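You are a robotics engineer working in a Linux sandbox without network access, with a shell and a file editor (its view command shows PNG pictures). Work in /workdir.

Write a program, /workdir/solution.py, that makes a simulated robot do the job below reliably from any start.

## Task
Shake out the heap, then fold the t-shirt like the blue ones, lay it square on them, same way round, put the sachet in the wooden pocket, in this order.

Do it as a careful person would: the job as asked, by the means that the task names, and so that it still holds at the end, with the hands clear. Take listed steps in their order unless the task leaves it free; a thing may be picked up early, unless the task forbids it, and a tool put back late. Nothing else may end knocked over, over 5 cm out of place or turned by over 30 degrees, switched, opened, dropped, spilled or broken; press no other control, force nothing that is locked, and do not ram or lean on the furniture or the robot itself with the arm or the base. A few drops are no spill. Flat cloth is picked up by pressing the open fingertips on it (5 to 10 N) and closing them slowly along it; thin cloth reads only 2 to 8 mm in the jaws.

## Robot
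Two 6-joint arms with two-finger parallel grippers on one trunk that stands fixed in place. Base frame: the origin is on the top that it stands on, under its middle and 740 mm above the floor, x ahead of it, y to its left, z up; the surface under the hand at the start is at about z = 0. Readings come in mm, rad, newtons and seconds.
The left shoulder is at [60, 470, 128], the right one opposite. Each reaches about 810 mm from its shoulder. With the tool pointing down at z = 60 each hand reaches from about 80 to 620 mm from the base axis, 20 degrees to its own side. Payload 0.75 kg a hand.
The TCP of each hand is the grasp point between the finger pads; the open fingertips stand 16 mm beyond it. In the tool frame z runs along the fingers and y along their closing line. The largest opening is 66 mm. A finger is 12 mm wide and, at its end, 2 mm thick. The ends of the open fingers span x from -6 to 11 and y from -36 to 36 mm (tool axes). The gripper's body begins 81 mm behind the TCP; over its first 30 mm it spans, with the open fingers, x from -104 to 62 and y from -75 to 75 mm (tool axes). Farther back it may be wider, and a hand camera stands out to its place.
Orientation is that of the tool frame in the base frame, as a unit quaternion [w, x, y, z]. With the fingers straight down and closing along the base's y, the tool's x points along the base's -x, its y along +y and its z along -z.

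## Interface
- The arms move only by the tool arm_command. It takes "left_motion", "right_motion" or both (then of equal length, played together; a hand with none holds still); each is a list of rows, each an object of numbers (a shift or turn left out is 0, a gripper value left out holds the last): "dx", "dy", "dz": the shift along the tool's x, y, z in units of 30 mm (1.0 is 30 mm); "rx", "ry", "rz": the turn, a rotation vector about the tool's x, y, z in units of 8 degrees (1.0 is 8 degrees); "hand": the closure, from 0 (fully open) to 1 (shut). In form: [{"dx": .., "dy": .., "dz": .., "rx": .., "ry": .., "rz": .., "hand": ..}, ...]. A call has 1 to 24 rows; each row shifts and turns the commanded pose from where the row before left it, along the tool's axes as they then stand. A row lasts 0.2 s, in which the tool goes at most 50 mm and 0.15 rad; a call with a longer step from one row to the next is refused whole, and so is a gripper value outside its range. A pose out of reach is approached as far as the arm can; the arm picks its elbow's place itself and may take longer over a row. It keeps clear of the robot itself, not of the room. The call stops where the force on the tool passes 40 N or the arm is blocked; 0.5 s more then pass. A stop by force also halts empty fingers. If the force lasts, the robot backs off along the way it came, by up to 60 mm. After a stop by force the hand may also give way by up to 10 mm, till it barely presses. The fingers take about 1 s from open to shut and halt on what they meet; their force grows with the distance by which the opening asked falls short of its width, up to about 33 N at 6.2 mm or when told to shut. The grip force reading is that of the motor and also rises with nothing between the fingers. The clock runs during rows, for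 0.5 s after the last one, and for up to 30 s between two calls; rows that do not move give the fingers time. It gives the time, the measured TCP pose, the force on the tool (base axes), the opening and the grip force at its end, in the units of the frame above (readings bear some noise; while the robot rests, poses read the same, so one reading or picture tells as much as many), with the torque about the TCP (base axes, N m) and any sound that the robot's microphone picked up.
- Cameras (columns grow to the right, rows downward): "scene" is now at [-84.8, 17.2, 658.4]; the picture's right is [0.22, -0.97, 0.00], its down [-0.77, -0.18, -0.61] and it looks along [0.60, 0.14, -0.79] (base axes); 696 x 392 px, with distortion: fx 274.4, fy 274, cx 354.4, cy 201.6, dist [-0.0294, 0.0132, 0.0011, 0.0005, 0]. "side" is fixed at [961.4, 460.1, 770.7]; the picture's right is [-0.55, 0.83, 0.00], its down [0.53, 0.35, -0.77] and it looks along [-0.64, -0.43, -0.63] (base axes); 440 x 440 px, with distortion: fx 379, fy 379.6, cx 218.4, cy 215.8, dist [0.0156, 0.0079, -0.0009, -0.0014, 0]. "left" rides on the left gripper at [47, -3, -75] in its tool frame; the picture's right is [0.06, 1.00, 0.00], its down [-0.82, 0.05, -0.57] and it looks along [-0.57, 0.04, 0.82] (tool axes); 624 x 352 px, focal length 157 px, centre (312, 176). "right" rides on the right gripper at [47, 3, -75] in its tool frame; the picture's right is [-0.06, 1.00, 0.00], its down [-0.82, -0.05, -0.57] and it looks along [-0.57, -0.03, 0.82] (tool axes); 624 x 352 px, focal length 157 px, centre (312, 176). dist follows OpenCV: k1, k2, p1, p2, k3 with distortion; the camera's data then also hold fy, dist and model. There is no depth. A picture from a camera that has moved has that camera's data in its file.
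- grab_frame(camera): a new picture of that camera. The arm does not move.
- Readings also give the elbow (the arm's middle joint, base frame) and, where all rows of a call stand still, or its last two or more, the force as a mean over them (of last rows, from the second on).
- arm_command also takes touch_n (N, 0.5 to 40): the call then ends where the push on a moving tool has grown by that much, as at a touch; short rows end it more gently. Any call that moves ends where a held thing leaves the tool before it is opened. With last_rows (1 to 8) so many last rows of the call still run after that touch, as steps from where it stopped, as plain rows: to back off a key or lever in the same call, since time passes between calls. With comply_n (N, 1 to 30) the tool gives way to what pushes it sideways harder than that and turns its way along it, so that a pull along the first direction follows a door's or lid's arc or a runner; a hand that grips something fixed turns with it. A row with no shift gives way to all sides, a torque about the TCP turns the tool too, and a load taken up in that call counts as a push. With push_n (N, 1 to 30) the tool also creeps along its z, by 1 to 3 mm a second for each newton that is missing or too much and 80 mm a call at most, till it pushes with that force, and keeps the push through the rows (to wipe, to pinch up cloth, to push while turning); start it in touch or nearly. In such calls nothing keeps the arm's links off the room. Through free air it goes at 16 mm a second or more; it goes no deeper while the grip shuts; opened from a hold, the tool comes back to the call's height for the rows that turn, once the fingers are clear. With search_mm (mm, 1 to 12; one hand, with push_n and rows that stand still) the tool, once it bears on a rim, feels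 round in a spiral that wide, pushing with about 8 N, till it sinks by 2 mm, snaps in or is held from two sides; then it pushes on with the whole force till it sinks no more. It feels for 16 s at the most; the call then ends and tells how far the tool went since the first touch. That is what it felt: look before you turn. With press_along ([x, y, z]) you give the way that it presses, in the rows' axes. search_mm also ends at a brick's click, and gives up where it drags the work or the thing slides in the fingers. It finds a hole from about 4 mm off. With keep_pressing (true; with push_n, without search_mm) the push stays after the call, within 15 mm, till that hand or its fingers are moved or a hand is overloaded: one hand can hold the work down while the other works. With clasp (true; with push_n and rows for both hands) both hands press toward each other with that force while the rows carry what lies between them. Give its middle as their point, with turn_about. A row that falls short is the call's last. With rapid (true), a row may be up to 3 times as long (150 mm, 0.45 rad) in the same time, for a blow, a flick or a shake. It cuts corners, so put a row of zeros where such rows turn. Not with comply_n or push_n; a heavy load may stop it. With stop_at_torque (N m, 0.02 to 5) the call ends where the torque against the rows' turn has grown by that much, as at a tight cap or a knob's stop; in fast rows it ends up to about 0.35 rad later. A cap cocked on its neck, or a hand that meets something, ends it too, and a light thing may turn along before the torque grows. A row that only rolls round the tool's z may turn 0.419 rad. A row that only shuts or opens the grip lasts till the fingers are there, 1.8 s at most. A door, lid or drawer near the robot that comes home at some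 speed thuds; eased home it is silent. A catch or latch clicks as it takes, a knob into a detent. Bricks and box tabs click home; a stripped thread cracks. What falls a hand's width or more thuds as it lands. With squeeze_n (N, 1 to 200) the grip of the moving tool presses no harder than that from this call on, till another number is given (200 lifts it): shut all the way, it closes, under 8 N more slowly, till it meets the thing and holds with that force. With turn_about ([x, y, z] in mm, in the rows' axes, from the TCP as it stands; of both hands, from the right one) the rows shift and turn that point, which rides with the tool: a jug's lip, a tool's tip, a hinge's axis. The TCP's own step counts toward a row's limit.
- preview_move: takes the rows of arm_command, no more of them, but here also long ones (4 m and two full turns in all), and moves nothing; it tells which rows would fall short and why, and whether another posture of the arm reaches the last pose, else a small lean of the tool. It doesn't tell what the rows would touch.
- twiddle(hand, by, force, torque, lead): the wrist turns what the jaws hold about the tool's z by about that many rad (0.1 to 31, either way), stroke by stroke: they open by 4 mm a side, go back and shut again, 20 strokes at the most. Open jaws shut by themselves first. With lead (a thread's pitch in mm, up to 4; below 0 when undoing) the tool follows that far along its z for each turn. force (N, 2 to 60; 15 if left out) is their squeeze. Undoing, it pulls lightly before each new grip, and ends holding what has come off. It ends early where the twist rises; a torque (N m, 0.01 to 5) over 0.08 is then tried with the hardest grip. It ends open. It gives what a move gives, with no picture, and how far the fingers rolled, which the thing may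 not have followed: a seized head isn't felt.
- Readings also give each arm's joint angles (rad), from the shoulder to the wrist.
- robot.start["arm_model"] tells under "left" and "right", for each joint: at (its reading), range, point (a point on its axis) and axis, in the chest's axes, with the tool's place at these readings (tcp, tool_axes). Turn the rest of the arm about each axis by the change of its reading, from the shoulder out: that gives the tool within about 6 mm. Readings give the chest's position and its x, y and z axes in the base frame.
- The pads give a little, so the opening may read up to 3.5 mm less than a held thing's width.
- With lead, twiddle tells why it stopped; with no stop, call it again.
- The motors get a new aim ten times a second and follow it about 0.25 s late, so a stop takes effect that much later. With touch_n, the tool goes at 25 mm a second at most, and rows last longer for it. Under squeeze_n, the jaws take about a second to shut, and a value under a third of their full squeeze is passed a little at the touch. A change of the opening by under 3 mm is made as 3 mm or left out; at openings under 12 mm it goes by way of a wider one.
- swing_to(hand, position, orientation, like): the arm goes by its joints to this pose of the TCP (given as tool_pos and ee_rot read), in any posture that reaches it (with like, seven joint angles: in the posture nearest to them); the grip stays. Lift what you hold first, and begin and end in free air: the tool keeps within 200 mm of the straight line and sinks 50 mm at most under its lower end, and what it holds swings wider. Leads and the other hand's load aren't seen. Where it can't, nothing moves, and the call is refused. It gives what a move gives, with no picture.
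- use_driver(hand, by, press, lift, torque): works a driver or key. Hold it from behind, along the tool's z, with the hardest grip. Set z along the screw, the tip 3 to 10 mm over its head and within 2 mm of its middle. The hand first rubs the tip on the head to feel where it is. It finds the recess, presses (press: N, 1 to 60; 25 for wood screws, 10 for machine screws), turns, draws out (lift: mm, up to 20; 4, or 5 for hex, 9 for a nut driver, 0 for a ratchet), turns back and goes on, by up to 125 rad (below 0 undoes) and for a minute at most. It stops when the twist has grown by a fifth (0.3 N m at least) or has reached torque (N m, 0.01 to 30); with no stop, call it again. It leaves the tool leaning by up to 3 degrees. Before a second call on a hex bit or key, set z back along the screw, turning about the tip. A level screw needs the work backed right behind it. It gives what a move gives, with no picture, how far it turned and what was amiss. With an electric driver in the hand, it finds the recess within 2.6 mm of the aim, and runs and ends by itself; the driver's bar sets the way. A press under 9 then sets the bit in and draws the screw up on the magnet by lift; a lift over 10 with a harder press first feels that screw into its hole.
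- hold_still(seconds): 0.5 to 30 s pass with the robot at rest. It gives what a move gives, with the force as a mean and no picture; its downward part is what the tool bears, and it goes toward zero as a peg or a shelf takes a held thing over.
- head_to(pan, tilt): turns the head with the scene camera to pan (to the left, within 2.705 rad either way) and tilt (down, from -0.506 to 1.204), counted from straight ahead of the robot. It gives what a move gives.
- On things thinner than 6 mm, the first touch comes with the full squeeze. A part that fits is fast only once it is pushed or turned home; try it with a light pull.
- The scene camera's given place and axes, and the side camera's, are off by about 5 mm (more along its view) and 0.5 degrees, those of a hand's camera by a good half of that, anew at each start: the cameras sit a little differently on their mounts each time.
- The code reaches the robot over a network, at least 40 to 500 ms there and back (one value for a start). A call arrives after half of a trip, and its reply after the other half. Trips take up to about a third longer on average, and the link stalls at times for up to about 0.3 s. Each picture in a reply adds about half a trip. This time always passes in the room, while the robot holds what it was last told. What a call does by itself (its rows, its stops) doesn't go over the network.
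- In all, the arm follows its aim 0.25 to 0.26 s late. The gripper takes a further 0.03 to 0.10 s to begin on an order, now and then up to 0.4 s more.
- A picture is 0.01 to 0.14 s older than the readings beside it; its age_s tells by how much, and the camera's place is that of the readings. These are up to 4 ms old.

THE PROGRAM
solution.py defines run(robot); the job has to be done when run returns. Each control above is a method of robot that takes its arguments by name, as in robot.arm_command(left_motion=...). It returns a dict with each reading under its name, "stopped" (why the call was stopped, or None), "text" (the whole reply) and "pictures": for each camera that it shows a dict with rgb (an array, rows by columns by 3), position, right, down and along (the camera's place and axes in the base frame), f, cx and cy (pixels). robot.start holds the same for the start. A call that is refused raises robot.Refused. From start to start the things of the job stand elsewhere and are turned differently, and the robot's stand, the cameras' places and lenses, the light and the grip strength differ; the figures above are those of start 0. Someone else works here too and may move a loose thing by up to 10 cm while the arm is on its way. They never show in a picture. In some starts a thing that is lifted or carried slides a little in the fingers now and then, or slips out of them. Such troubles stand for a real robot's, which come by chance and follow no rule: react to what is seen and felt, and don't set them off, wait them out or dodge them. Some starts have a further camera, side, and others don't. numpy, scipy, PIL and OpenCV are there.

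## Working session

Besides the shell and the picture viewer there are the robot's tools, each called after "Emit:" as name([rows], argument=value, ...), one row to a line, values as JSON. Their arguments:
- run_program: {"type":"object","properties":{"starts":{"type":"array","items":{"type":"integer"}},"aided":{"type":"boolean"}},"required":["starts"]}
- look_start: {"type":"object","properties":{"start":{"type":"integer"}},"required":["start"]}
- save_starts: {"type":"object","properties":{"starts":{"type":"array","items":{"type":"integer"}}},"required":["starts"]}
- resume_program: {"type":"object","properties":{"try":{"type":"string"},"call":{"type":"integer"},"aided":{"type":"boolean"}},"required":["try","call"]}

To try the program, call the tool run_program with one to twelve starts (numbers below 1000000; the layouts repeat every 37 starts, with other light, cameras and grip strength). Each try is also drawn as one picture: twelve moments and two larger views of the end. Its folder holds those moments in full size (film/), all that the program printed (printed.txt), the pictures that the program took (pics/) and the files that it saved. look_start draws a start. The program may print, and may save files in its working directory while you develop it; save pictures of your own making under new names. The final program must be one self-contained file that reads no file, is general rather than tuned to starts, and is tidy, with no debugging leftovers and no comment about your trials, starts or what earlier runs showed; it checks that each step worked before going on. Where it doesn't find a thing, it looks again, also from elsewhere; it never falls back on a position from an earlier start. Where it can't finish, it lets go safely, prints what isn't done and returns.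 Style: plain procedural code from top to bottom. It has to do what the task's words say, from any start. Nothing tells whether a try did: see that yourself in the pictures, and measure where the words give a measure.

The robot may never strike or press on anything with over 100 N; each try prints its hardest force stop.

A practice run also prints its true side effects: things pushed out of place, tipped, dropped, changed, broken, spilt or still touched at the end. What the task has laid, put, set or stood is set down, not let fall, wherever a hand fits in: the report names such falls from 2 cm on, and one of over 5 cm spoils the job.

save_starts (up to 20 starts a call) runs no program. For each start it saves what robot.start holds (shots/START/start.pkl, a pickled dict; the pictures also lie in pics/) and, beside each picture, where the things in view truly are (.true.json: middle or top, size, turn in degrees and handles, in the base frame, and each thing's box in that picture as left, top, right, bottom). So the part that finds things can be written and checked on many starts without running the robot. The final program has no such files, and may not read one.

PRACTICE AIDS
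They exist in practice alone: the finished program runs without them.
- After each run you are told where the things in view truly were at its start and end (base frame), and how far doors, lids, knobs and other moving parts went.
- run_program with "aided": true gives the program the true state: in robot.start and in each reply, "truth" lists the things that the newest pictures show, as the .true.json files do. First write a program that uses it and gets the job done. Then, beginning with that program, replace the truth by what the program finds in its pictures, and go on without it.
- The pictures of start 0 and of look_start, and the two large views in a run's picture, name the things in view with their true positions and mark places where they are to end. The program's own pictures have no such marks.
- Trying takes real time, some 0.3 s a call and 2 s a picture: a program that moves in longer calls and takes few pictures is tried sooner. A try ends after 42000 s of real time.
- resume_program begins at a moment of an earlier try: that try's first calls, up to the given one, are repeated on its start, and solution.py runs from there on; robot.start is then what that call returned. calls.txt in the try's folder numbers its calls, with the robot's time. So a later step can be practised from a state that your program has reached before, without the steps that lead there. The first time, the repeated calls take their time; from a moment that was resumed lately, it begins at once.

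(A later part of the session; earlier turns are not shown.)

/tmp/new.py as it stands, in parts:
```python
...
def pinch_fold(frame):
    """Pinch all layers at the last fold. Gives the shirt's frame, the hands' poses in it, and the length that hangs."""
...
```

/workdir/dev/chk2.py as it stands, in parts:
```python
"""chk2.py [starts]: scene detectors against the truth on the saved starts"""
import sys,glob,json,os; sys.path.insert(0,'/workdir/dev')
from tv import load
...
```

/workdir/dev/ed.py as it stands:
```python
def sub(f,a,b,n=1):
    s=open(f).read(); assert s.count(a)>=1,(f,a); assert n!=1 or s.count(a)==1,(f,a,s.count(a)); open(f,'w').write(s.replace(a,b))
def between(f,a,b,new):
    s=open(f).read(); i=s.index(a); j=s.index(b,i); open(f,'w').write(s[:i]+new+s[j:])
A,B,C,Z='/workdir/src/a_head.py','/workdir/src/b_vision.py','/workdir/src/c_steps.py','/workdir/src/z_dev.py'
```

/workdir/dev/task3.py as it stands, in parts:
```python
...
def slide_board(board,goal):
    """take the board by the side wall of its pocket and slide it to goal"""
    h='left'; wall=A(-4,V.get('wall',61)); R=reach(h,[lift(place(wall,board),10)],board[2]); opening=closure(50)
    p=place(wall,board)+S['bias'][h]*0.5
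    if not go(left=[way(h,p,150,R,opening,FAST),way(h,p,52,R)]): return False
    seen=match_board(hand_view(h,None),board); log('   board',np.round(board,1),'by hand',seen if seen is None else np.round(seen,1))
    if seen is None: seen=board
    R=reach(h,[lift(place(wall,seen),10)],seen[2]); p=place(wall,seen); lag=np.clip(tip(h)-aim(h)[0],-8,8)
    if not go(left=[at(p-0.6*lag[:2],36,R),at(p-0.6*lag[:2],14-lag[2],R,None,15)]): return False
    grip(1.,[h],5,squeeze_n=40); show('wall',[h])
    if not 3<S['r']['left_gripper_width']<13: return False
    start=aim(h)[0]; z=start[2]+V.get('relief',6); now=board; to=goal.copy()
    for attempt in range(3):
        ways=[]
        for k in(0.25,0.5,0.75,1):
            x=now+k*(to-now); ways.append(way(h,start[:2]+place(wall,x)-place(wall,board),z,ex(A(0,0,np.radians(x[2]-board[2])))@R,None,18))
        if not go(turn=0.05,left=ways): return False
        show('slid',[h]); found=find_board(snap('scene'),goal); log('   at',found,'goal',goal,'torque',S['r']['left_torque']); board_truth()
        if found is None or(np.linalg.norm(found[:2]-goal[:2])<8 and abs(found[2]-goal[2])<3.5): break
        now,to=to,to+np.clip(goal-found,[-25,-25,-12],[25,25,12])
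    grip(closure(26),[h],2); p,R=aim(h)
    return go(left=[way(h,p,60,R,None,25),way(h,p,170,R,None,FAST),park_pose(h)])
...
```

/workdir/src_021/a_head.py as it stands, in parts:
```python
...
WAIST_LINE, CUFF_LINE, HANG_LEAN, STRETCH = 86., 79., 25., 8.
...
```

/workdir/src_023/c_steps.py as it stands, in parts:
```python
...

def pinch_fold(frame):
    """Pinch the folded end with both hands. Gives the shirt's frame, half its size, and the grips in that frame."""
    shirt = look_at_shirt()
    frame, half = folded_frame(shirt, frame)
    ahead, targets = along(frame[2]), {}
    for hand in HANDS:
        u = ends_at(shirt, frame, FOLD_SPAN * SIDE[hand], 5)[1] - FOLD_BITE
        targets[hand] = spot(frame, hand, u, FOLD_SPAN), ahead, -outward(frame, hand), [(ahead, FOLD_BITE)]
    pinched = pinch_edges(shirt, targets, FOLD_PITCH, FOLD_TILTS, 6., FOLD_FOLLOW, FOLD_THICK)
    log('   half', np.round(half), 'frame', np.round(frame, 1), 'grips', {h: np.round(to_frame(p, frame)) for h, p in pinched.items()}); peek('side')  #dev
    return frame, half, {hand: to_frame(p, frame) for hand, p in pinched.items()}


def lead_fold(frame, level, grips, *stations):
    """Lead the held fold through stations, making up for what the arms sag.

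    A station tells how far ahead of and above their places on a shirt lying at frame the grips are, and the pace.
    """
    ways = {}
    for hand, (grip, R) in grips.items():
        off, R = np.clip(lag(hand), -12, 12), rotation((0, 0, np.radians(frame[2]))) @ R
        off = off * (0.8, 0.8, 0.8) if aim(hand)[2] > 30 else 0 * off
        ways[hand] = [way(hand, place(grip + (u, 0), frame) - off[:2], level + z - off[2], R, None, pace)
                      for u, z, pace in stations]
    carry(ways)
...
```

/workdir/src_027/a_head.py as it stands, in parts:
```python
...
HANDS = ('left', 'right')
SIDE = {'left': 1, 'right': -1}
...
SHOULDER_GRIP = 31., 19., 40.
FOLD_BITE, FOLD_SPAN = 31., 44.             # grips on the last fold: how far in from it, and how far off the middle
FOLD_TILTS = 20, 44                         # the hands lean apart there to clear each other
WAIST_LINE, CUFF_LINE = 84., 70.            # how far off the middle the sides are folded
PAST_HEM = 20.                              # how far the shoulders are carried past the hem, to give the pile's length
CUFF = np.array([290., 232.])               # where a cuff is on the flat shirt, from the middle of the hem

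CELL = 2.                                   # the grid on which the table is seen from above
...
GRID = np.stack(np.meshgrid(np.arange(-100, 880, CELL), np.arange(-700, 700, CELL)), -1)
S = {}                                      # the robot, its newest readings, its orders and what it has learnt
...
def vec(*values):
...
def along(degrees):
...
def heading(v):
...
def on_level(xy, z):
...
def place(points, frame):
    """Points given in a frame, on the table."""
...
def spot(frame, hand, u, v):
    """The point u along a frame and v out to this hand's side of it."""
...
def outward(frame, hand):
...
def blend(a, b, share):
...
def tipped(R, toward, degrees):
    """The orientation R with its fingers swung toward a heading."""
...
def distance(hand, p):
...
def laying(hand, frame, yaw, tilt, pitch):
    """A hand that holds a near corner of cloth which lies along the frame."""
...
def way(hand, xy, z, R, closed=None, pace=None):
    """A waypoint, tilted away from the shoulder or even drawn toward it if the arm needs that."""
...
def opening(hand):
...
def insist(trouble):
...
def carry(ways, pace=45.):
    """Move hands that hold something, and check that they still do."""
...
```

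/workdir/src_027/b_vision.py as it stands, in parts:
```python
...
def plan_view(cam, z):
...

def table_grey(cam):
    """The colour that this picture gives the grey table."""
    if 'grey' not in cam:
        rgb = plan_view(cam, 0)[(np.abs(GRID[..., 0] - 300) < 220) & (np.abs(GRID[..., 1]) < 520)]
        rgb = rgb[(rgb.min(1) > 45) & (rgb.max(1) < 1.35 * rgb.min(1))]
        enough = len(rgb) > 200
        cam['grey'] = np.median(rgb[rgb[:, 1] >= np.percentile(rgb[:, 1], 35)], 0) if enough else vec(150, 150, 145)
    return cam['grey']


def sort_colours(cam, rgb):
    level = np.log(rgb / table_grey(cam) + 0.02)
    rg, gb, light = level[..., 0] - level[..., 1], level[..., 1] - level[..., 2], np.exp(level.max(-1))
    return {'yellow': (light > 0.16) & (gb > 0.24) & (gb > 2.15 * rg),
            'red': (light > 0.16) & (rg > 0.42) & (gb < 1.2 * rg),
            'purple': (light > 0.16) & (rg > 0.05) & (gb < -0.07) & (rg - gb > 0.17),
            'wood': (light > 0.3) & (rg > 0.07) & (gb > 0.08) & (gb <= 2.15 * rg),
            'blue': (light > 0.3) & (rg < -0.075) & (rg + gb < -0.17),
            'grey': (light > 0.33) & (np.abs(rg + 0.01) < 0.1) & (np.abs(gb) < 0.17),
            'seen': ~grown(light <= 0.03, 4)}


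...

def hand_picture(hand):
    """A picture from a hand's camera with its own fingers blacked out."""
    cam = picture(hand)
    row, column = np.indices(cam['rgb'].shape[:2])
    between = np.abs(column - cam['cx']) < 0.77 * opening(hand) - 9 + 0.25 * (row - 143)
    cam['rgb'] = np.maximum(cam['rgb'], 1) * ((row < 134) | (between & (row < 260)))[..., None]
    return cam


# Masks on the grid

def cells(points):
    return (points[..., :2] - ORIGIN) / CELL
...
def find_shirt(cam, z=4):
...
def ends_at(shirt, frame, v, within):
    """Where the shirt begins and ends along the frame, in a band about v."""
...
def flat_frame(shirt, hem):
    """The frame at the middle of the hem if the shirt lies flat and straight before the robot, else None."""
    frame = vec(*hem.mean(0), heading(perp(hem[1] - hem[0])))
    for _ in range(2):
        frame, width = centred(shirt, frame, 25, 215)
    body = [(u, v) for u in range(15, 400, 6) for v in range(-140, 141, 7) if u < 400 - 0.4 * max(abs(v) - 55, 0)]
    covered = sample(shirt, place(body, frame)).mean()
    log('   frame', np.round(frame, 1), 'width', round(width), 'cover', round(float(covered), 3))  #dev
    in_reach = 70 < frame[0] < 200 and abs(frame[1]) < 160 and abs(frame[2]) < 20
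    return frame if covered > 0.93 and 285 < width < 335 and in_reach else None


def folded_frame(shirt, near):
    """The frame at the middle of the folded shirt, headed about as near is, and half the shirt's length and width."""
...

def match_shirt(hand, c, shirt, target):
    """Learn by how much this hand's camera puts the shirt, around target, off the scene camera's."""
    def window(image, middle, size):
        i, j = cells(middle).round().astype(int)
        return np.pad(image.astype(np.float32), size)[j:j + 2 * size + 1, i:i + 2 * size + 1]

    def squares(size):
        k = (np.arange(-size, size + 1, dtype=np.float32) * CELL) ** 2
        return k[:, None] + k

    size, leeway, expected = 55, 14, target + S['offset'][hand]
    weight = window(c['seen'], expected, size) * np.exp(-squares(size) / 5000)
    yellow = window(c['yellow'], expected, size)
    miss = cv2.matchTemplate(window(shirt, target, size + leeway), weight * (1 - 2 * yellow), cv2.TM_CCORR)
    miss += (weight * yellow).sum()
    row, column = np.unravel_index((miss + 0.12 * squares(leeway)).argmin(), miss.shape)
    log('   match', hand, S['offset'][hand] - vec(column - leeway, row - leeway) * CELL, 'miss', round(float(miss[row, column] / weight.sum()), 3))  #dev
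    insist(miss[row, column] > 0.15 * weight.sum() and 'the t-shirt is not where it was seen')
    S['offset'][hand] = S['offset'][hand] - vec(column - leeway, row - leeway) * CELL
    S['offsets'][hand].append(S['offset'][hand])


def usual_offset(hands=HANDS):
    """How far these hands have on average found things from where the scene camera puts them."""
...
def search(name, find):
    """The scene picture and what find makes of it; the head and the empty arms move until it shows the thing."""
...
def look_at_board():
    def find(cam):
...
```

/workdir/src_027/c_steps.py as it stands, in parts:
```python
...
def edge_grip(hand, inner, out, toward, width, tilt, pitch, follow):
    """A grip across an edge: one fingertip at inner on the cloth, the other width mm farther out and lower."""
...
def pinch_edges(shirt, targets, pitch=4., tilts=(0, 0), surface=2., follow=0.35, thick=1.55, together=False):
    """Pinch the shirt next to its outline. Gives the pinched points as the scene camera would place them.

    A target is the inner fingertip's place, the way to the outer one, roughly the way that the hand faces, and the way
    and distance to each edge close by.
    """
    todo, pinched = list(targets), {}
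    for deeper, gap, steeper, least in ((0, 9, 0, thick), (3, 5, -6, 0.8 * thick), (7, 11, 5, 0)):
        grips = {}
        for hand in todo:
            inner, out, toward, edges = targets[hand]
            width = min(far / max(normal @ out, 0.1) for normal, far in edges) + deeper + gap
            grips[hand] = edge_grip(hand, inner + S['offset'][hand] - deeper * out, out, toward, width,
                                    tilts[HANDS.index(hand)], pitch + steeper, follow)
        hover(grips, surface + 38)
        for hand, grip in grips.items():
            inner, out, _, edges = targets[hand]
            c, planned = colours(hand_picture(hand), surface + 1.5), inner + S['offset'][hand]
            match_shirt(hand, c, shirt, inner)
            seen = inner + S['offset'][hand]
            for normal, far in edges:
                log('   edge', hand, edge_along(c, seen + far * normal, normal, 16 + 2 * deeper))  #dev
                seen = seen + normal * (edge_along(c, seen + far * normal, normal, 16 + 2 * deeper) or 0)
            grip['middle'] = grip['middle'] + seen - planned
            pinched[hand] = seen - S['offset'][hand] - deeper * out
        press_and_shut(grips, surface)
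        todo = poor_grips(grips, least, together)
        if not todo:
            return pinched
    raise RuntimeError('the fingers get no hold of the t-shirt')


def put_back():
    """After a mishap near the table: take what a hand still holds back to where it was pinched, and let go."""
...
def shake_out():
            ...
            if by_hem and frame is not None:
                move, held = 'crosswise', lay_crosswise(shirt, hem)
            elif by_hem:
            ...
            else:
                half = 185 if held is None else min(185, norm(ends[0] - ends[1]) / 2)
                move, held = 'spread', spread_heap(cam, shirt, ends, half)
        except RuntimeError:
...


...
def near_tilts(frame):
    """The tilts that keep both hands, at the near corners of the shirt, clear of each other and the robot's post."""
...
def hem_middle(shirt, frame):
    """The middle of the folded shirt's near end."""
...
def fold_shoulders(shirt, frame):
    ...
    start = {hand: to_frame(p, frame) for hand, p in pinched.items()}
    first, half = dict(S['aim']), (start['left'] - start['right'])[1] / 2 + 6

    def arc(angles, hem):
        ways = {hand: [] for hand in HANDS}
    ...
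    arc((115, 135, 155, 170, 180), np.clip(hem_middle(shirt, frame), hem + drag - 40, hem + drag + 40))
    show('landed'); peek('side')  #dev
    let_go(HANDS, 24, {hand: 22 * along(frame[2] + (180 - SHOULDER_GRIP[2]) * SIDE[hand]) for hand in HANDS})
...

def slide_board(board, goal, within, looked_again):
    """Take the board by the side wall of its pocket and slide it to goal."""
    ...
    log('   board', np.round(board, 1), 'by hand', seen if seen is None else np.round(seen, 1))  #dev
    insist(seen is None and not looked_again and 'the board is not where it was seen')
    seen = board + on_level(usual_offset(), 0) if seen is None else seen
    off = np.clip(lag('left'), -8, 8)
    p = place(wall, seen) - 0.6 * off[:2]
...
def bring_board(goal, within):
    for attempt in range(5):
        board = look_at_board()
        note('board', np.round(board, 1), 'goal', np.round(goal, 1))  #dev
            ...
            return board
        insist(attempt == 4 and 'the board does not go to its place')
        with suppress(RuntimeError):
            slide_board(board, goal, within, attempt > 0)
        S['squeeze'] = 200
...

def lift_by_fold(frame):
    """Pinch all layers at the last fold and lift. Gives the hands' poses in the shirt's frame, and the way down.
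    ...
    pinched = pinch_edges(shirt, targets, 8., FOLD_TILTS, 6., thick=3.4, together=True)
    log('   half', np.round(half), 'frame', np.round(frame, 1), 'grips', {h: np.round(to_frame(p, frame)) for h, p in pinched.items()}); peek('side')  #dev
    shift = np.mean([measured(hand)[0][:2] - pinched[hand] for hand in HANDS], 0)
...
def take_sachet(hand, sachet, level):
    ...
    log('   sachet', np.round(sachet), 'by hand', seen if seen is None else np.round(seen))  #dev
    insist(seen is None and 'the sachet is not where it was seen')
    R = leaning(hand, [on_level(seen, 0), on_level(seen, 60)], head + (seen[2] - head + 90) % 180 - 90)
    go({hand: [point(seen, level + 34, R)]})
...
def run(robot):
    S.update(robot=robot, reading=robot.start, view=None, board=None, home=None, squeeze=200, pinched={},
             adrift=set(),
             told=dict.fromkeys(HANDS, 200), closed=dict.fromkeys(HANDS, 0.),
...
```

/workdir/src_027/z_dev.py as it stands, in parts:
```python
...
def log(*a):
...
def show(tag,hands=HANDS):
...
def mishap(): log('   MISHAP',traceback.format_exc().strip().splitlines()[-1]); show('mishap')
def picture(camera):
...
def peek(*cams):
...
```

```bash
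cd /workdir; cat > /tmp/e28.py <<'E'
import sys; sys.path.insert(0,'/workdir/dev')
from ed import *
between(B,"def table_grey","def sort_colours",'''def table_grey(cam):
    """The colour that this picture gives the grey table: the commonest one that is neither yellow nor in glare."""
    if 'grey' not in cam:
        rgb = plan_view(cam, 0)[(np.abs(GRID[..., 0] - 300) < 220) & (np.abs(GRID[..., 1]) < 520)]
        low, high = rgb.min(1), rgb.max(1)
        rgb = rgb[(low > 45) & (high < np.minimum(1.75 * low, 246)) & (rgb[:, 1] < 1.3 * rgb[:, 2])]
        cam['grey'] = vec(150, 150, 145)
        if len(rgb) > 200:
            tint = rgb / rgb[:, 1:2]
            odd = norm(tint - np.median(tint, 0), axis=1)
            rgb = rgb[odd <= np.percentile(odd, 70)]
            cam['grey'] = np.median(rgb[rgb[:, 1] >= np.percentile(rgb[:, 1], 35)], 0)
    return cam['grey']


''')
between(B,"def hand_picture","# Masks on the grid",'''def hand_picture(hand):
    """A picture from a hand's camera, with its own fingers blacked out and the yellow deepened where glare pales it."""
    cam = picture(hand)
    rgb = np.maximum(cam['rgb'], 1).astype(np.float32)
    rgb[..., 2] *= np.where(rgb[..., 1] > 247, rgb[..., 2] / 255, 1)
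    row, column = np.indices(rgb.shape[:2])
    between = np.abs(column - cam['cx']) < 0.77 * opening(hand) - 9 + 0.25 * (row - 143)
    cam['rgb'] = rgb * ((row < 134) | (between & (row < 260)))[..., None]
    return cam


''')
sub(B,'''    insist(miss[row, column] > 0.15 * weight.sum() and 'the t-shirt is not where it was seen')
    S['offset'][hand] = S['offset'][hand] - vec(column - leeway, row - leeway) * CELL
    S['offsets'][hand].append(S['offset'][hand])
''','''    if miss[row, column] > tolerance * weight.sum():
        doubt('t-shirt', target)
    else:
        S['offset'][hand] = S['offset'][hand] - vec(column - leeway, row - leeway) * CELL
        S['offsets'][hand].append(S['offset'][hand])
''')
sub(B,"def match_shirt(hand, c, shirt, target):","def match_shirt(hand, c, shirt, target, tolerance):")
sub(B,"def match_shirt(",'''def doubt(name, p):
    """A hand's camera misses a thing at p. That fails the step, unless a new look has just put it at p once more."""
    seen_twice = any(norm(p[:2] - q) < 12 for q in S['doubts'])
    S['doubts'].append(p[:2])
    insist(not seen_twice and f'the {name} is not where it was seen')


def match_shirt(''')
sub(C,"match_shirt(hand, c, shirt, inner)","match_shirt(hand, c, shirt, inner, 0.13 + 0.025 * surface)")
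sub(C,"pinched={},\n             adrift=set(),","pinched={},\n             adrift=set(), doubts=[],")
# board and sachet
sub(C,"def slide_board(board, goal, within, looked_again):","def slide_board(board, goal, within):")
sub(C,'''    insist(seen is None and not looked_again and 'the board is not where it was seen')
    seen = board + on_level(usual_offset(), 0) if seen is None else seen
    off''','''    if seen is None:
        doubt('board', board)
        seen = board + on_level(usual_offset(), 0)
    off''')
sub(C,"slide_board(board, goal, within, attempt > 0)","slide_board(board, goal, within)")
sub(C,'''    for attempt in range(5):
        board = look_at_board()''','''    for tries_left in range(4, -1, -1):
        board = look_at_board()''')
sub(C,"insist(attempt == 4 and 'the board","insist(not tries_left and 'the board")
sub(C,'''    insist(seen is None and 'the sachet is not where it was seen')
''','''    if seen is None:
        doubt('sachet', sachet)
        seen = sachet + on_level(usual_offset(), 0)
''')
# retries bite deeper from every edge
sub(C,'''            inner, out, toward, edges = targets[hand]
            width = min(far / max(normal @ out, 0.1) for normal, far in edges) + deeper + gap
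            grips[hand] = edge_grip(hand, inner + S['offset'][hand] - deeper * out, out, toward, width,
                                    tilts[HANDS.index(hand)], pitch + steeper, follow)
''','''            inner, out, toward, edges = targets[hand]
            width = min((far + deeper) / max(normal @ out, 0.1) for normal, far in edges) + gap
            inward[hand] = -deeper * sum(normal for normal, _ in edges)
            grips[hand] = edge_grip(hand, inner + S['offset'][hand] + inward[hand], out, toward, width,
                                    tilts[HANDS.index(hand)], pitch + steeper, follow)
''')
sub(C,"        grips = {}\n        for hand in todo:","        grips, inward = {}, {}\n        for hand in todo:")
sub(C,"pinched[hand] = seen - S['offset'][hand] - deeper * out","pinched[hand] = seen - S['offset'][hand] + inward[hand]")
sub(C,"            inner, out, _, edges = targets[hand]\n            c, planned","            inner, _, _, edges = targets[hand]\n            c, planned")
sub(C,"((0, 9, 0, thick), (3, 5, -6, 0.8 * thick), (7, 11, 5, 0))","((0, 9, 0, thick), (4, 5, -5, 0.8 * thick), (8, 9, 4, 0))")
# a packet is not stretched like a heap
sub(C,"half = 185 if held is None else min(185, norm(ends[0] - ends[1]) / 2)","half = 185 if held is None and area < 36000 else min(185, norm(ends[0] - ends[1]) / 2)")
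# fold pinch is retried
between(C,"def lift_by_fold","    log('   half'",'''def pinch_fold(frame):
    """Pinch all layers at the last fold. Gives the shirt's frame, half its size, and the pinched points."""
    for tries_left in (2, 1, 0):
        shirt = search('t-shirt', lambda cam: find_shirt(cam, 20))[1]
        frame, half = folded_frame(shirt, frame)
        ahead, targets = along(frame[2]), {}
        for hand in HANDS:
            u = ends_at(shirt, frame, FOLD_SPAN * SIDE[hand], 5)[1] - FOLD_BITE
            targets[hand] = spot(frame, hand, u, FOLD_SPAN), ahead, -outward(frame, hand), [(ahead, FOLD_BITE)]
        try:
            return frame, half, pinch_edges(shirt, targets, 8., FOLD_TILTS, 6., thick=3.4, together=True)
        except RuntimeError as trouble:
            mishap()  #dev
            put_back()
            insist(not tries_left and trouble)


def lift_by_fold(frame):
    """Lift the shirt by its last fold. Gives the hands' poses in the shirt's frame, and the way down.

    The way down leads from where the shirt hangs over its collar's place to where it lies drawn out.
    """
    frame, half, pinched = pinch_fold(frame)
''')
# low peel, landing square to the dragged strip
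between(C,"    def arc(angles, hem):","    show('landed')",'''    shoulders = (start['left'] + start['right']) / 2 + drag

    def arc(angles, hem):
        lower = vec(*place(hem, frame), frame[2] + heading(shoulders - hem))
        ways = {hand: [] for hand in HANDS}
        for hand, tilt in zip(HANDS, near_tilts(frame)):
            p0 = place(start[hand] + drag + (8, STRETCH * SIDE[hand]), frame) + S['offset'][hand]
            p1 = spot(lower, hand, -PAST_HEM, half) + usual_offset([hand])
            last = laying(hand, lower, SHOULDER_GRIP[2], tilt + 9, 22)
            for angle in angles:
                back, up = along(angle)
                R = tipped(blend(first[hand][1], last, (1 - back) / 2), frame[2] - 90 * SIDE[hand], 12 * up)
                ways[hand].append(way(hand, p0 + (p1 - p0) * (1 - back) / 2, 14 + min(165 * up, PEEL_HEIGHT), R, None,
                                      30 if 0 < angle < 165 else 20))
        carry(ways)

    log('   hem', np.round(hem), 'drag', np.round(drag), start, half)  #dev
    arc((0, 25, 50, 75), hem + drag)
    shirt = find_shirt(picture('scene'))
    insist(shirt is None and 'the t-shirt has left its place')
    log('   hem now', np.round(hem_middle(shirt, frame))); peek('side')  #dev
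    arc((95, 115, 135, 155, 170, 180), np.clip(hem_middle(shirt, frame), hem + drag - 40, hem + drag + 40))
''')
sub(C,"[1] / 2 + 6\n\n    shoulders","[1] / 2 + STRETCH\n    shoulders")
sub(A,"CUFF = np.array","PEEL_HEIGHT, STRETCH = 110., 6.             # how high they are carried, and how far each is drawn outward\nCUFF = np.array")
sub(A,"WAIST_LINE, CUFF_LINE = 84., 70. ","WAIST_LINE, CUFF_LINE = 84., 71. ")
# flat only if the shoulders can be reached
sub(B,"    in_reach = 70 < frame[0] < 200 and abs(frame[1]) < 160 and abs(frame[2]) < 20\n",
"    in_reach = frame[0] > 70 and abs(frame[2]) < 20 and all(distance(hand, spot(frame, hand, 410, 65)) < 735\n                                                            for hand in HANDS)\n    log('   reach', [round(distance(hand, spot(frame, hand, 410, 65))) for hand in HANDS])  #dev\n")
E
python3 /tmp/e28.py && python3 dev/chk2.py > /tmp/chk2.txt; grep -E "NO|999" /tmp/chk2.txt; grep ^1005 /tmp/chk2.txt; paste <(awk '{print $1,$5,$7,$10,$12}' /tmp/chk.txt) <(awk '{print $5,$7,$10,$12}' /tmp/chk2.txt) | awk '($2-$6)^2>900||($4-$8)^2>9||($5-$9)^2>9'; cd runs; python3 - <<'E'
import re,glob,numpy as np
for r in sorted(glob.glob('02[57]_*')):
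    L=open(r+'/log.txt').read(); k=L.find('sides waist')
    if k<0: continue
    f=np.array(re.findall(r'   frame \[([^\]]*)\]',L[:k])[-1].split(),float); a=np.radians(f[2]); o=[]
    for s in(1,-1):
        p=f[:2]+410*np.array([np.cos(a),np.sin(a)])+65*s*np.array([-np.sin(a),np.cos(a)]); o.append(round(np.linalg.norm(p-(60,470*s))))
    print(r[-3:],f,o,end=' ; ')
E
```

```text
1005 L 6 table 635 shirt 8 29 board 8 sachet 2 [192. 151. 127.] 
1005 149.   	635 8 8 2
1055 709 12 9 14	710 12 8 9
1063 874 6 6 5	873 6 5 9
100 [124.2 -98.3  -3.4] [712, 548] ; 101 [134.1 -49.3  -0.9] [669, 596] ; 103 [124.5 -41.6  -4.1] [675, 576] ; 104 [104.3  29.5   3.4] [571, 648] ; 105 [127.6 -57.1   0.4] [662, 593] ; 106 [138.4 -61.5   0.7] [671, 601] ; 107 [119.7 -28.   -5. ] [667, 575] ; 108 [128.5 -67.7  -1.1] [679, 580] ; 109 [ 1.35e+02 -3.34e+01 -1.00e-01] [654, 610] ; 110 [135.2 -52.1   0. ] [667, 600] ; 111 [138.7 -50.1  -3.6] [688, 585] ; 112 [137.3 -42.5  -4.6] [687, 583] ; 113 [136.7 -45.2  -2.4] [677, 593] ; 114 [138.1 -45.2  -4. ] [686, 585] ; 115 [139.  -51.2  -0.7] [673, 600] ; 116 [136.3 -60.3   2.3] [660, 608] ; 117 [108.3 -48.3  -1.1] [651, 575] ; 118 [125.3 -62.8   2.2] [654, 597] ; 119 [129.3 -42.4  -1.7] [665, 592] ; 121 [112.5 -53.4  -2.3] [664, 569] ; 139 [123.4 -69.7   3.3] [651, 597] ; 141 [107.9  42.1   2.2] [572, 653] ; 
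```

```bash
cd /workdir/runs; sed -i 's/rgb=cv2.GaussianBlur(c\[.rgb.\].astype(np.float32),(0,0),.6)/rgb=cv2.GaussianBlur(c["rgb"].astype(np.float32),(0,0),.6)/' ../dev/hc.py; python3 ../dev/hc.py 027_start116/pics/{040_left,058_left,108_left,148_left}.png ../shots/1005/pics/000_left.png; python3 - <<'E'
import cv2
a=cv2.imread('/workdir/view/m.png'); cv2.imwrite('/workdir/view/m.png',cv2.resize(a,None,fx=.6,fy=.6,interpolation=cv2.INTER_AREA))
E
```

```text
027_start116/pics/040_left.png grey [216.28017 237.2888  239.42569]
027_start116/pics/058_left.png grey [141.9028  151.73792 143.27876]
027_start116/pics/108_left.png grey [213.42046 225.00964 221.39812]
027_start116/pics/148_left.png grey [212.92255 220.9045  214.76993]
../shots/1005/pics/000_left.png grey [158.4279  153.5579  141.77174]
```

View /workdir/view/m.png

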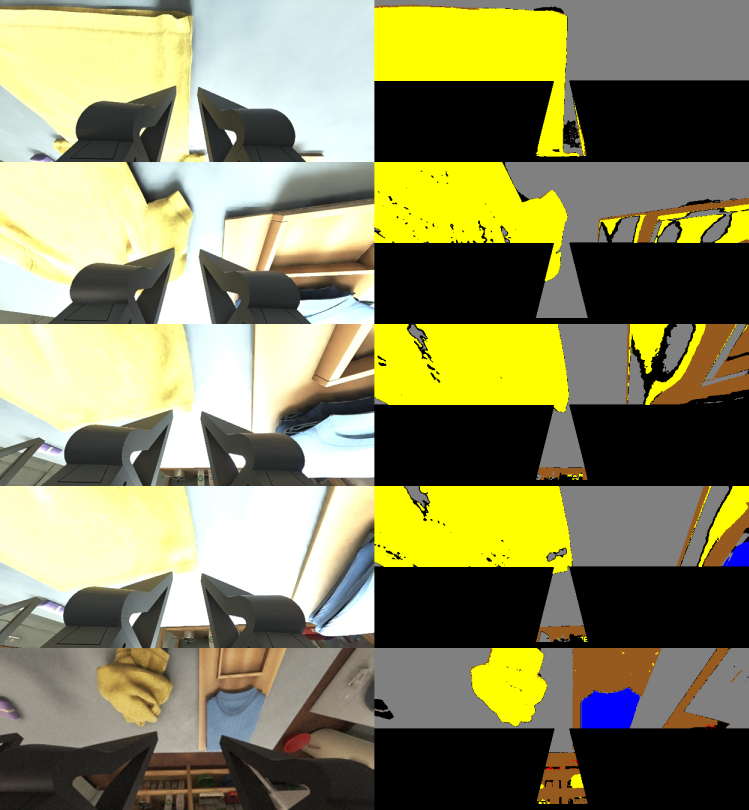

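```bash
cd /workdir && cat build.sh && wc -l src/* && cat src/a_head.py
```

```text
#!/bin/bash
# build.sh dev|final [extra files]
cd /workdir/src
if [ "$1" = final ]; then cat a_head.py b_vision.py c_steps.py | grep -v '  #dev$' > /workdir/solution.py
else shift; cat a_head.py b_vision.py c_steps.py z_dev.py z_var.py "$@" > /workdir/solution.py; fi
python3 -m py_compile /workdir/solution.py && wc -l /workdir/solution.py && date
  354 src/a_head.py
  437 src/b_vision.py
  757 src/c_steps.py
   13 src/x_exp.py
   29 src/x_short.py
   58 src/z_dev.py
    3 src/z_var.py
 1651 total
"""Shake out a t-shirt, fold it, lay it on its pile and put the sachet in the wooden pocket.

Both hands spread the heap, take the shirt by its hem, shake it and lay it out front down. They fold in its sides and
carry the shoulders over the hem. Only one arm reaches the pile, so the board under it is slid nearer while both hands
lift the folded shirt onto the pile, and is then slid back. The sachet comes last.

Lengths are in mm and headings in degrees. A frame is (x, y, heading) on the table; in it, u runs along the heading
and v to its left. A hand's place is that of its fingertips. A step that fails raises RuntimeError with the reason.
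"""
import re
from contextlib import suppress

import cv2
import numpy as np
from numpy.linalg import norm
from scipy import ndimage, optimize
from scipy.spatial.transform import Rotation

HANDS = ('left', 'right')
SIDE = {'left': 1, 'right': -1}
SHOULDER = {'left': np.array([60., 470., 128.]), 'right': np.array([60., -470., 128.])}
UPPER_ARM, FOREARM, WRIST_TO_TIP, TCP_TO_TIP = 305.9, 300., 216., 16.
FULL_OPENING = 66.
FAST = 95.                                  # mm a row, in free air
SHORTFALL = r'(left|right) hand out of reach.*?\(row (\d+).*?short by ([\d.]+) mm and ([\d.]+) rad'

SHIRT_WIDTH = 316.
PILE = np.array([229., 189.])
PILE_TOP = 50.
BOARD = np.array([340., 230.])
BOARD_TOP, POCKET_FLOOR = 6., 8.
BOARD_MIDDLE, PILE_MIDDLE = 129., 177.      # how far these lie beyond the middle of the pocket

HEM_GRIP = 17., 21., 72.                    # grips on corners: how far in from the end and the side, and how slanting
SHOULDER_GRIP = 31., 19., 40.
FOLD_BITE, FOLD_SPAN = 31., 44.             # grips on the last fold: how far in from it, and how far off the middle
FOLD_TILTS = 20, 44                         # the hands lean apart there to clear each other
WAIST_LINE, CUFF_LINE = 84., 71.            # how far off the middle the sides are folded
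PAST_HEM = 20.                              # how far the shoulders are carried past the hem, to give the pile's length
PEEL_HEIGHT, STRETCH = 110., 6.             # how high they are carried, and how far each is drawn outward
CUFF = np.array([290., 232.])               # where a cuff is on the flat shirt, from the middle of the hem

CELL = 2.                                   # the grid on which the table is seen from above
ORIGIN = np.array([-100., -700.])
GRID = np.stack(np.meshgrid(np.arange(-100, 880, CELL), np.arange(-700, 700, CELL)), -1)

S = {}                                      # the robot, its newest readings, its orders and what it has learnt


# Geometry

def vec(*values):
    return np.array(values, float)


def unit(v):
    return v / max(norm(v), 1e-9)


def perp(v):
    return vec(-v[1], v[0])


def along(degrees):
    return vec(np.cos(np.radians(degrees)), np.sin(np.radians(degrees)))


def heading(v):
    return float(np.degrees(np.arctan2(v[1], v[0])))


def on_level(xy, z):
    xy = np.asarray(xy, float)[..., :2]
    return np.concatenate([xy, np.full(xy.shape[:-1] + (1,), float(z))], -1)


def place(points, frame):
    """Points given in a frame, on the table."""
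    points = np.asarray(points, float)
    return frame[:2] + points[..., :1] * along(frame[2]) + points[..., 1:2] * perp(along(frame[2]))


def to_frame(points, frame):
    return (points[..., :2] - frame[:2]) @ np.column_stack([along(frame[2]), perp(along(frame[2]))])


def spot(frame, hand, u, v):
    """The point u along a frame and v out to this hand's side of it."""
    return place((u, v * SIDE[hand]), frame)


def outward(frame, hand):
    return perp(along(frame[2])) * SIDE[hand]


def rotation(vector):
    return Rotation.from_rotvec(vector).as_matrix()


def turn_from(a, b):
    return Rotation.from_matrix(a.T @ b).as_rotvec()


def blend(a, b, share):
    return a @ rotation(share * turn_from(a, b))


def tipped(R, toward, degrees):
    """The orientation R with its fingers swung toward a heading."""
    return rotation(on_level(perp(along(toward)), 0) * -np.radians(degrees)) @ R


def facing(head, tilt=0.):
    """A hand whose fingers close across that heading and lean that far toward it."""
    return tipped(np.column_stack([on_level(-along(head), 0), on_level(perp(along(head)), 0), (0, 0, -1)]), head, tilt)


# What the arms reach

def bearing(hand, p):
    return heading(p[:2] - SHOULDER[hand][:2])


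def distance(hand, p):
    return norm(p[..., :2] - SHOULDER[hand][:2], axis=-1)


def joints(hand, p, R):
    """The joint angles with the elbow up, or None if the arm is too short."""
    wrist = p - WRIST_TO_TIP * R[:, 2] - SHOULDER[hand]
    bend = (wrist @ wrist - UPPER_ARM ** 2 - FOREARM ** 2) / (2 * UPPER_ARM * FOREARM)
    if abs(bend) > 1:
        return None
    pan, elbow = np.arctan2(wrist[1], wrist[0]), np.arccos(bend)
    lean = np.arctan2(norm(wrist[:2]), wrist[2]) - np.arctan2(FOREARM * np.sin(elbow), UPPER_ARM + FOREARM * bend)
    M = (rotation((0, 0, pan)) @ rotation((0, lean + elbow, 0))).T @ R
    return vec(pan, lean - 0.197, elbow + 0.197, np.arctan2(M[1, 2], M[0, 2]), np.arccos(np.clip(M[2, 2], -1, 1)),
               np.arctan2(M[2, 1], -M[2, 0]))


def reaches(hand, p, R):
    q = joints(hand, p, R)
    return q is not None and (q[1:] > (-1.7, 0.72, -2.8, 0.15, -2.95)).all() \
        and (q[1:] < (1.17, 2.9, 2.8, 2.12, 2.95)).all()


def leaning(hand, points, head, wish=0, pitch=(0, 0), most=56):
    """A hand with that heading, tilted as nearly as wished as lets it reach all the points."""
    for tilt in sorted(range(0, most + 1, 2), key=lambda tilt: max(tilt - wish, 3 * (wish - tilt))):
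        R = tipped(facing(head, tilt), *pitch)
        if all(reaches(hand, p, R) for p in points):
            break
    else: log('   no reach', hand, np.round(points))  #dev
    return R


def laying(hand, frame, yaw, tilt, pitch):
    """A hand that holds a near corner of cloth which lies along the frame."""
    return tipped(facing(frame[2] - (90 + yaw) * SIDE[hand], tilt), frame[2] - yaw * SIDE[hand], pitch)


def point(xy, z, R, closed=None, pace=None):
    """A waypoint; without a closure the fingers stay as they are."""
    return on_level(xy, z), R, closed, pace


def way(hand, xy, z, R, closed=None, pace=None):
    """A waypoint, tilted away from the shoulder or even drawn toward it if the arm needs that."""
    outwards = bearing(hand, xy)
    poses = ((on_level(xy[:2] - nearer * along(outwards), z), tipped(R, outwards, tilt))
             for nearer in range(0, 60, 6) for tilt in range(0, 80, 2))
    return *next((pose for pose in poses if reaches(hand, *pose)), (on_level(xy, z), R)), closed, pace


def aloft(hand, xy, z, tilt):
    """A waypoint with the hand pointing away from its shoulder."""
    return point(xy, z, leaning(hand, [on_level(xy, z)], bearing(hand, xy), tilt, most=88))


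def raised(hand, z, pace=None):
    p, R = S['aim'][hand]
    return way(hand, p, max(p[2], z), R, None, pace)


def parked(hand, x=200, y=420):
    return point((x, y * SIDE[hand]), 265, facing(-25 * SIDE[hand], 20), None, FAST)


# Moving

def measured(hand):
    w, x, y, z = S['reading'][hand + '_ee_rot']
    R = Rotation.from_quat([x, y, z, w]).as_matrix()
    return S['reading'][hand + '_tool_pos'] + TCP_TO_TIP * R[:, 2], R


def aim(hand):
    return S['aim'][hand][0]


def lag(hand):
    """Where the soft arm has got to, less where it was sent."""
    return measured(hand)[0] - aim(hand)


def force(hand):
    return vec(*S['reading'][hand + '_force'])


def opening(hand):
    return S['reading'][hand + '_gripper_width']


def holds(hand):
    return S['closed'][hand] == 1 and opening(hand) > 0.35


def closure(mm):
    return float(np.clip(1 - mm / FULL_OPENING, 0, 1))


def rows_for(hand, path):
    """The rows that lead a hand through a list of (place, orientation, closure), and whether they are rapid."""
    rows, rapid = [], False
    for p, R, closed in path:
        p0, R0 = S['aim'][hand]
        shift, turn = R0.T @ (p - p0 - TCP_TO_TIP * (R - R0)[:, 2]), turn_from(R0, R)
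        rapid = rapid or norm(shift) > 49.5 or norm(turn) > 0.148
        values = *shift / 30, *np.degrees(turn) / 8, closed
        rows.append(dict(zip(('dx', 'dy', 'dz', 'rx', 'ry', 'rz', 'hand'), map(float, values))))
        S['aim'][hand], S['closed'][hand] = (p, R), closed
    return rows, rapid


def play(paths, **options):
    """Play the hands' paths together; gives the reason if they were cut short. A row may fall a little short."""
    count, done = max(map(len, paths.values())), 0
    paths = {hand: (path + path[-1:] * count)[:count] for hand, path in paths.items()}
    while done < count:
        call = dict(options)
        for hand, path in paths.items():
            call[hand + '_motion'], rapid = rows_for(hand, path[done:done + 24])
            if rapid:
                call['rapid'] = True
            if S['told'][hand] != S['squeeze']:
                call['squeeze_n'] = S['told'][hand] = S['squeeze']
        S['reading'] = S['robot'].arm_command(**call)
        stopped, text = S['reading']['stopped'], S['reading']['text']
        if not stopped and 'out of reach' not in text:
            done += 24
            continue
        log('   STOPPED', S['reading']['time_s'], stopped, [l for l in text.splitlines() if 'out of reach' in l])  #dev
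        S['aim'].update({hand: measured(hand) for hand in paths})
        S['adrift'].update(paths)
        short = {hand: vec(*map(float, figures)) for hand, *figures in re.findall(SHORTFALL, text)}
        if stopped or not short:
            return stopped or 'a place is out of reach'
        done += int(min(row for row, _, _ in short.values()))
        for hand, path in paths.items():
            (p, R, _), (q, Q), (_, mm, angle) = path[done - 1], measured(hand), short.get(hand, (0, 0, 0))
            S['aim'][hand] = p + mm * unit(q - p), R @ rotation(angle * unit(turn_from(R, Q)))
        if any(mm > 15 or angle > 0.15 for _, mm, angle in short.values()):
            return 'a place is out of reach'
    return None


def wrist_turn(hand, a, b):
    """The turn from waypoint a to b, the long way round where the short one passes the wrist's stop."""
    turn, qa, qb = turn_from(a[1], b[1]), joints(hand, *a[:2]), joints(hand, *b[:2])
    if qa is not None and qb is not None and abs(turn[2]) > 1 and abs(qb[5] - qa[5] - turn[2]) > 4:
        return turn * (1 - 2 * np.pi / norm(turn))
    return turn


def route(ways, pace=45., spin=0.14):
    """Cut equally long lists of waypoints into rows, so that the hands pass them together."""
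    now = {hand: (*S['aim'][hand], S['closed'][hand]) for hand in ways}
    paths = {hand: [] for hand in ways}
    for leg in zip(*ways.values()):
        step = min(goal[3] or pace for goal in leg)
        goals = {hand: (p, R, now[hand][2] if closed is None else closed) for hand, (p, R, closed, _) in zip(ways, leg)}
        [log('   unreachable?', h, np.round(g[0]), joints(h, *g[:2])) for h, g in goals.items() if not reaches(h, *g[:2])]  #dev
        turns = {hand: wrist_turn(hand, now[hand], goals[hand]) for hand in ways}
        count = int(np.ceil(max(1, *(norm(goals[hand][0] - now[hand][0]) / step for hand in ways),
                                *(norm(turn) / spin / max(1, step / 50) for turn in turns.values()))))
        for hand, (p, _, closed) in goals.items():
            p0, R0, _ = now[hand]
            paths[hand] += [(p0 + (p - p0) * k, R0 @ rotation(turns[hand] * k), closed)
                            for k in np.arange(1, count + 1) / count]
        now = goals
    return paths


def insist(trouble):
    if trouble:
        raise RuntimeError(trouble)


def go(ways, pace=45., spin=0.14):
    insist(play(route(ways, pace, spin)))


def carry(ways, pace=45.):
    """Move hands that hold something, and check that they still do."""
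    go(ways, pace)
    insist(not all(map(holds, ways)) and 'a hand lost what it held')


def set_fingers(hands, closed, rows=1):
    play({hand: [(*S['aim'][hand], k) for k in np.linspace(S['closed'][hand], closed, rows + 1)[1:]] for hand in hands})


def park(hands, *where):
    """Take open hands up and out of the picture."""
    for _ in range(3):
        if not play(route({hand: [raised(hand, 150, FAST), parked(hand, *where)] for hand in hands})):
            return


def reset_aims():
    """Rows count from the last order, which a stop leaves uncertain; a swing of the parked hand makes it known."""
    robot = S['robot']
    for hand in [hand for hand in S['adrift'] if aim(hand)[2] > 200]:
        p, R = parked(hand)[:2]
        with suppress(robot.Refused):
            S['reading'] = robot.swing_to(hand=hand, position=(p - TCP_TO_TIP * R[:, 2]).tolist(),
                                          orientation=np.roll(Rotation.from_matrix(R).as_quat(), 1).tolist(),
                                          like=list(map(float, robot.start[hand + '_joint angles'])))
            S['aim'][hand] = measured(hand) if S['reading']['stopped'] else (p, R)
            log('   reset', hand, np.round(lag(hand)), S['reading'][hand + '_joint angles'])  #dev
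        S['adrift'].remove(hand)


def let_go(hands, width=24, sweep=None):
    """Open the fingers, draw them out of the cloth by sweep, and park."""
    first, ways = {}, {}
    for hand in hands:
        p, R = S['aim'][hand]
        first[hand] = [(p, R, closure(max(14, opening(hand) + 8) if sweep else width))]
        q = p[:2] + (sweep[hand] if sweep else 0)
        ways[hand] = [way(hand, q, p[2] + 8, R, closure(width), 14), way(hand, q, p[2] + 45, R, None, 30),
                      way(hand, q - 25 * along(bearing(hand, q)), max(125, p[2] + 60), R, None, FAST), parked(hand)]
    if play({hand: first[hand] + rest for hand, rest in route(ways).items()}):
        park(hands)


def shake(times):
    paths = {}
    for hand in HANDS:
        p, R = S['aim'][hand]
        paths[hand] = ([(p - (0, 0, 80), R, 1.)] * 2 + [(p, R, 1.)] * 2) * times
    insist(play(paths))
```

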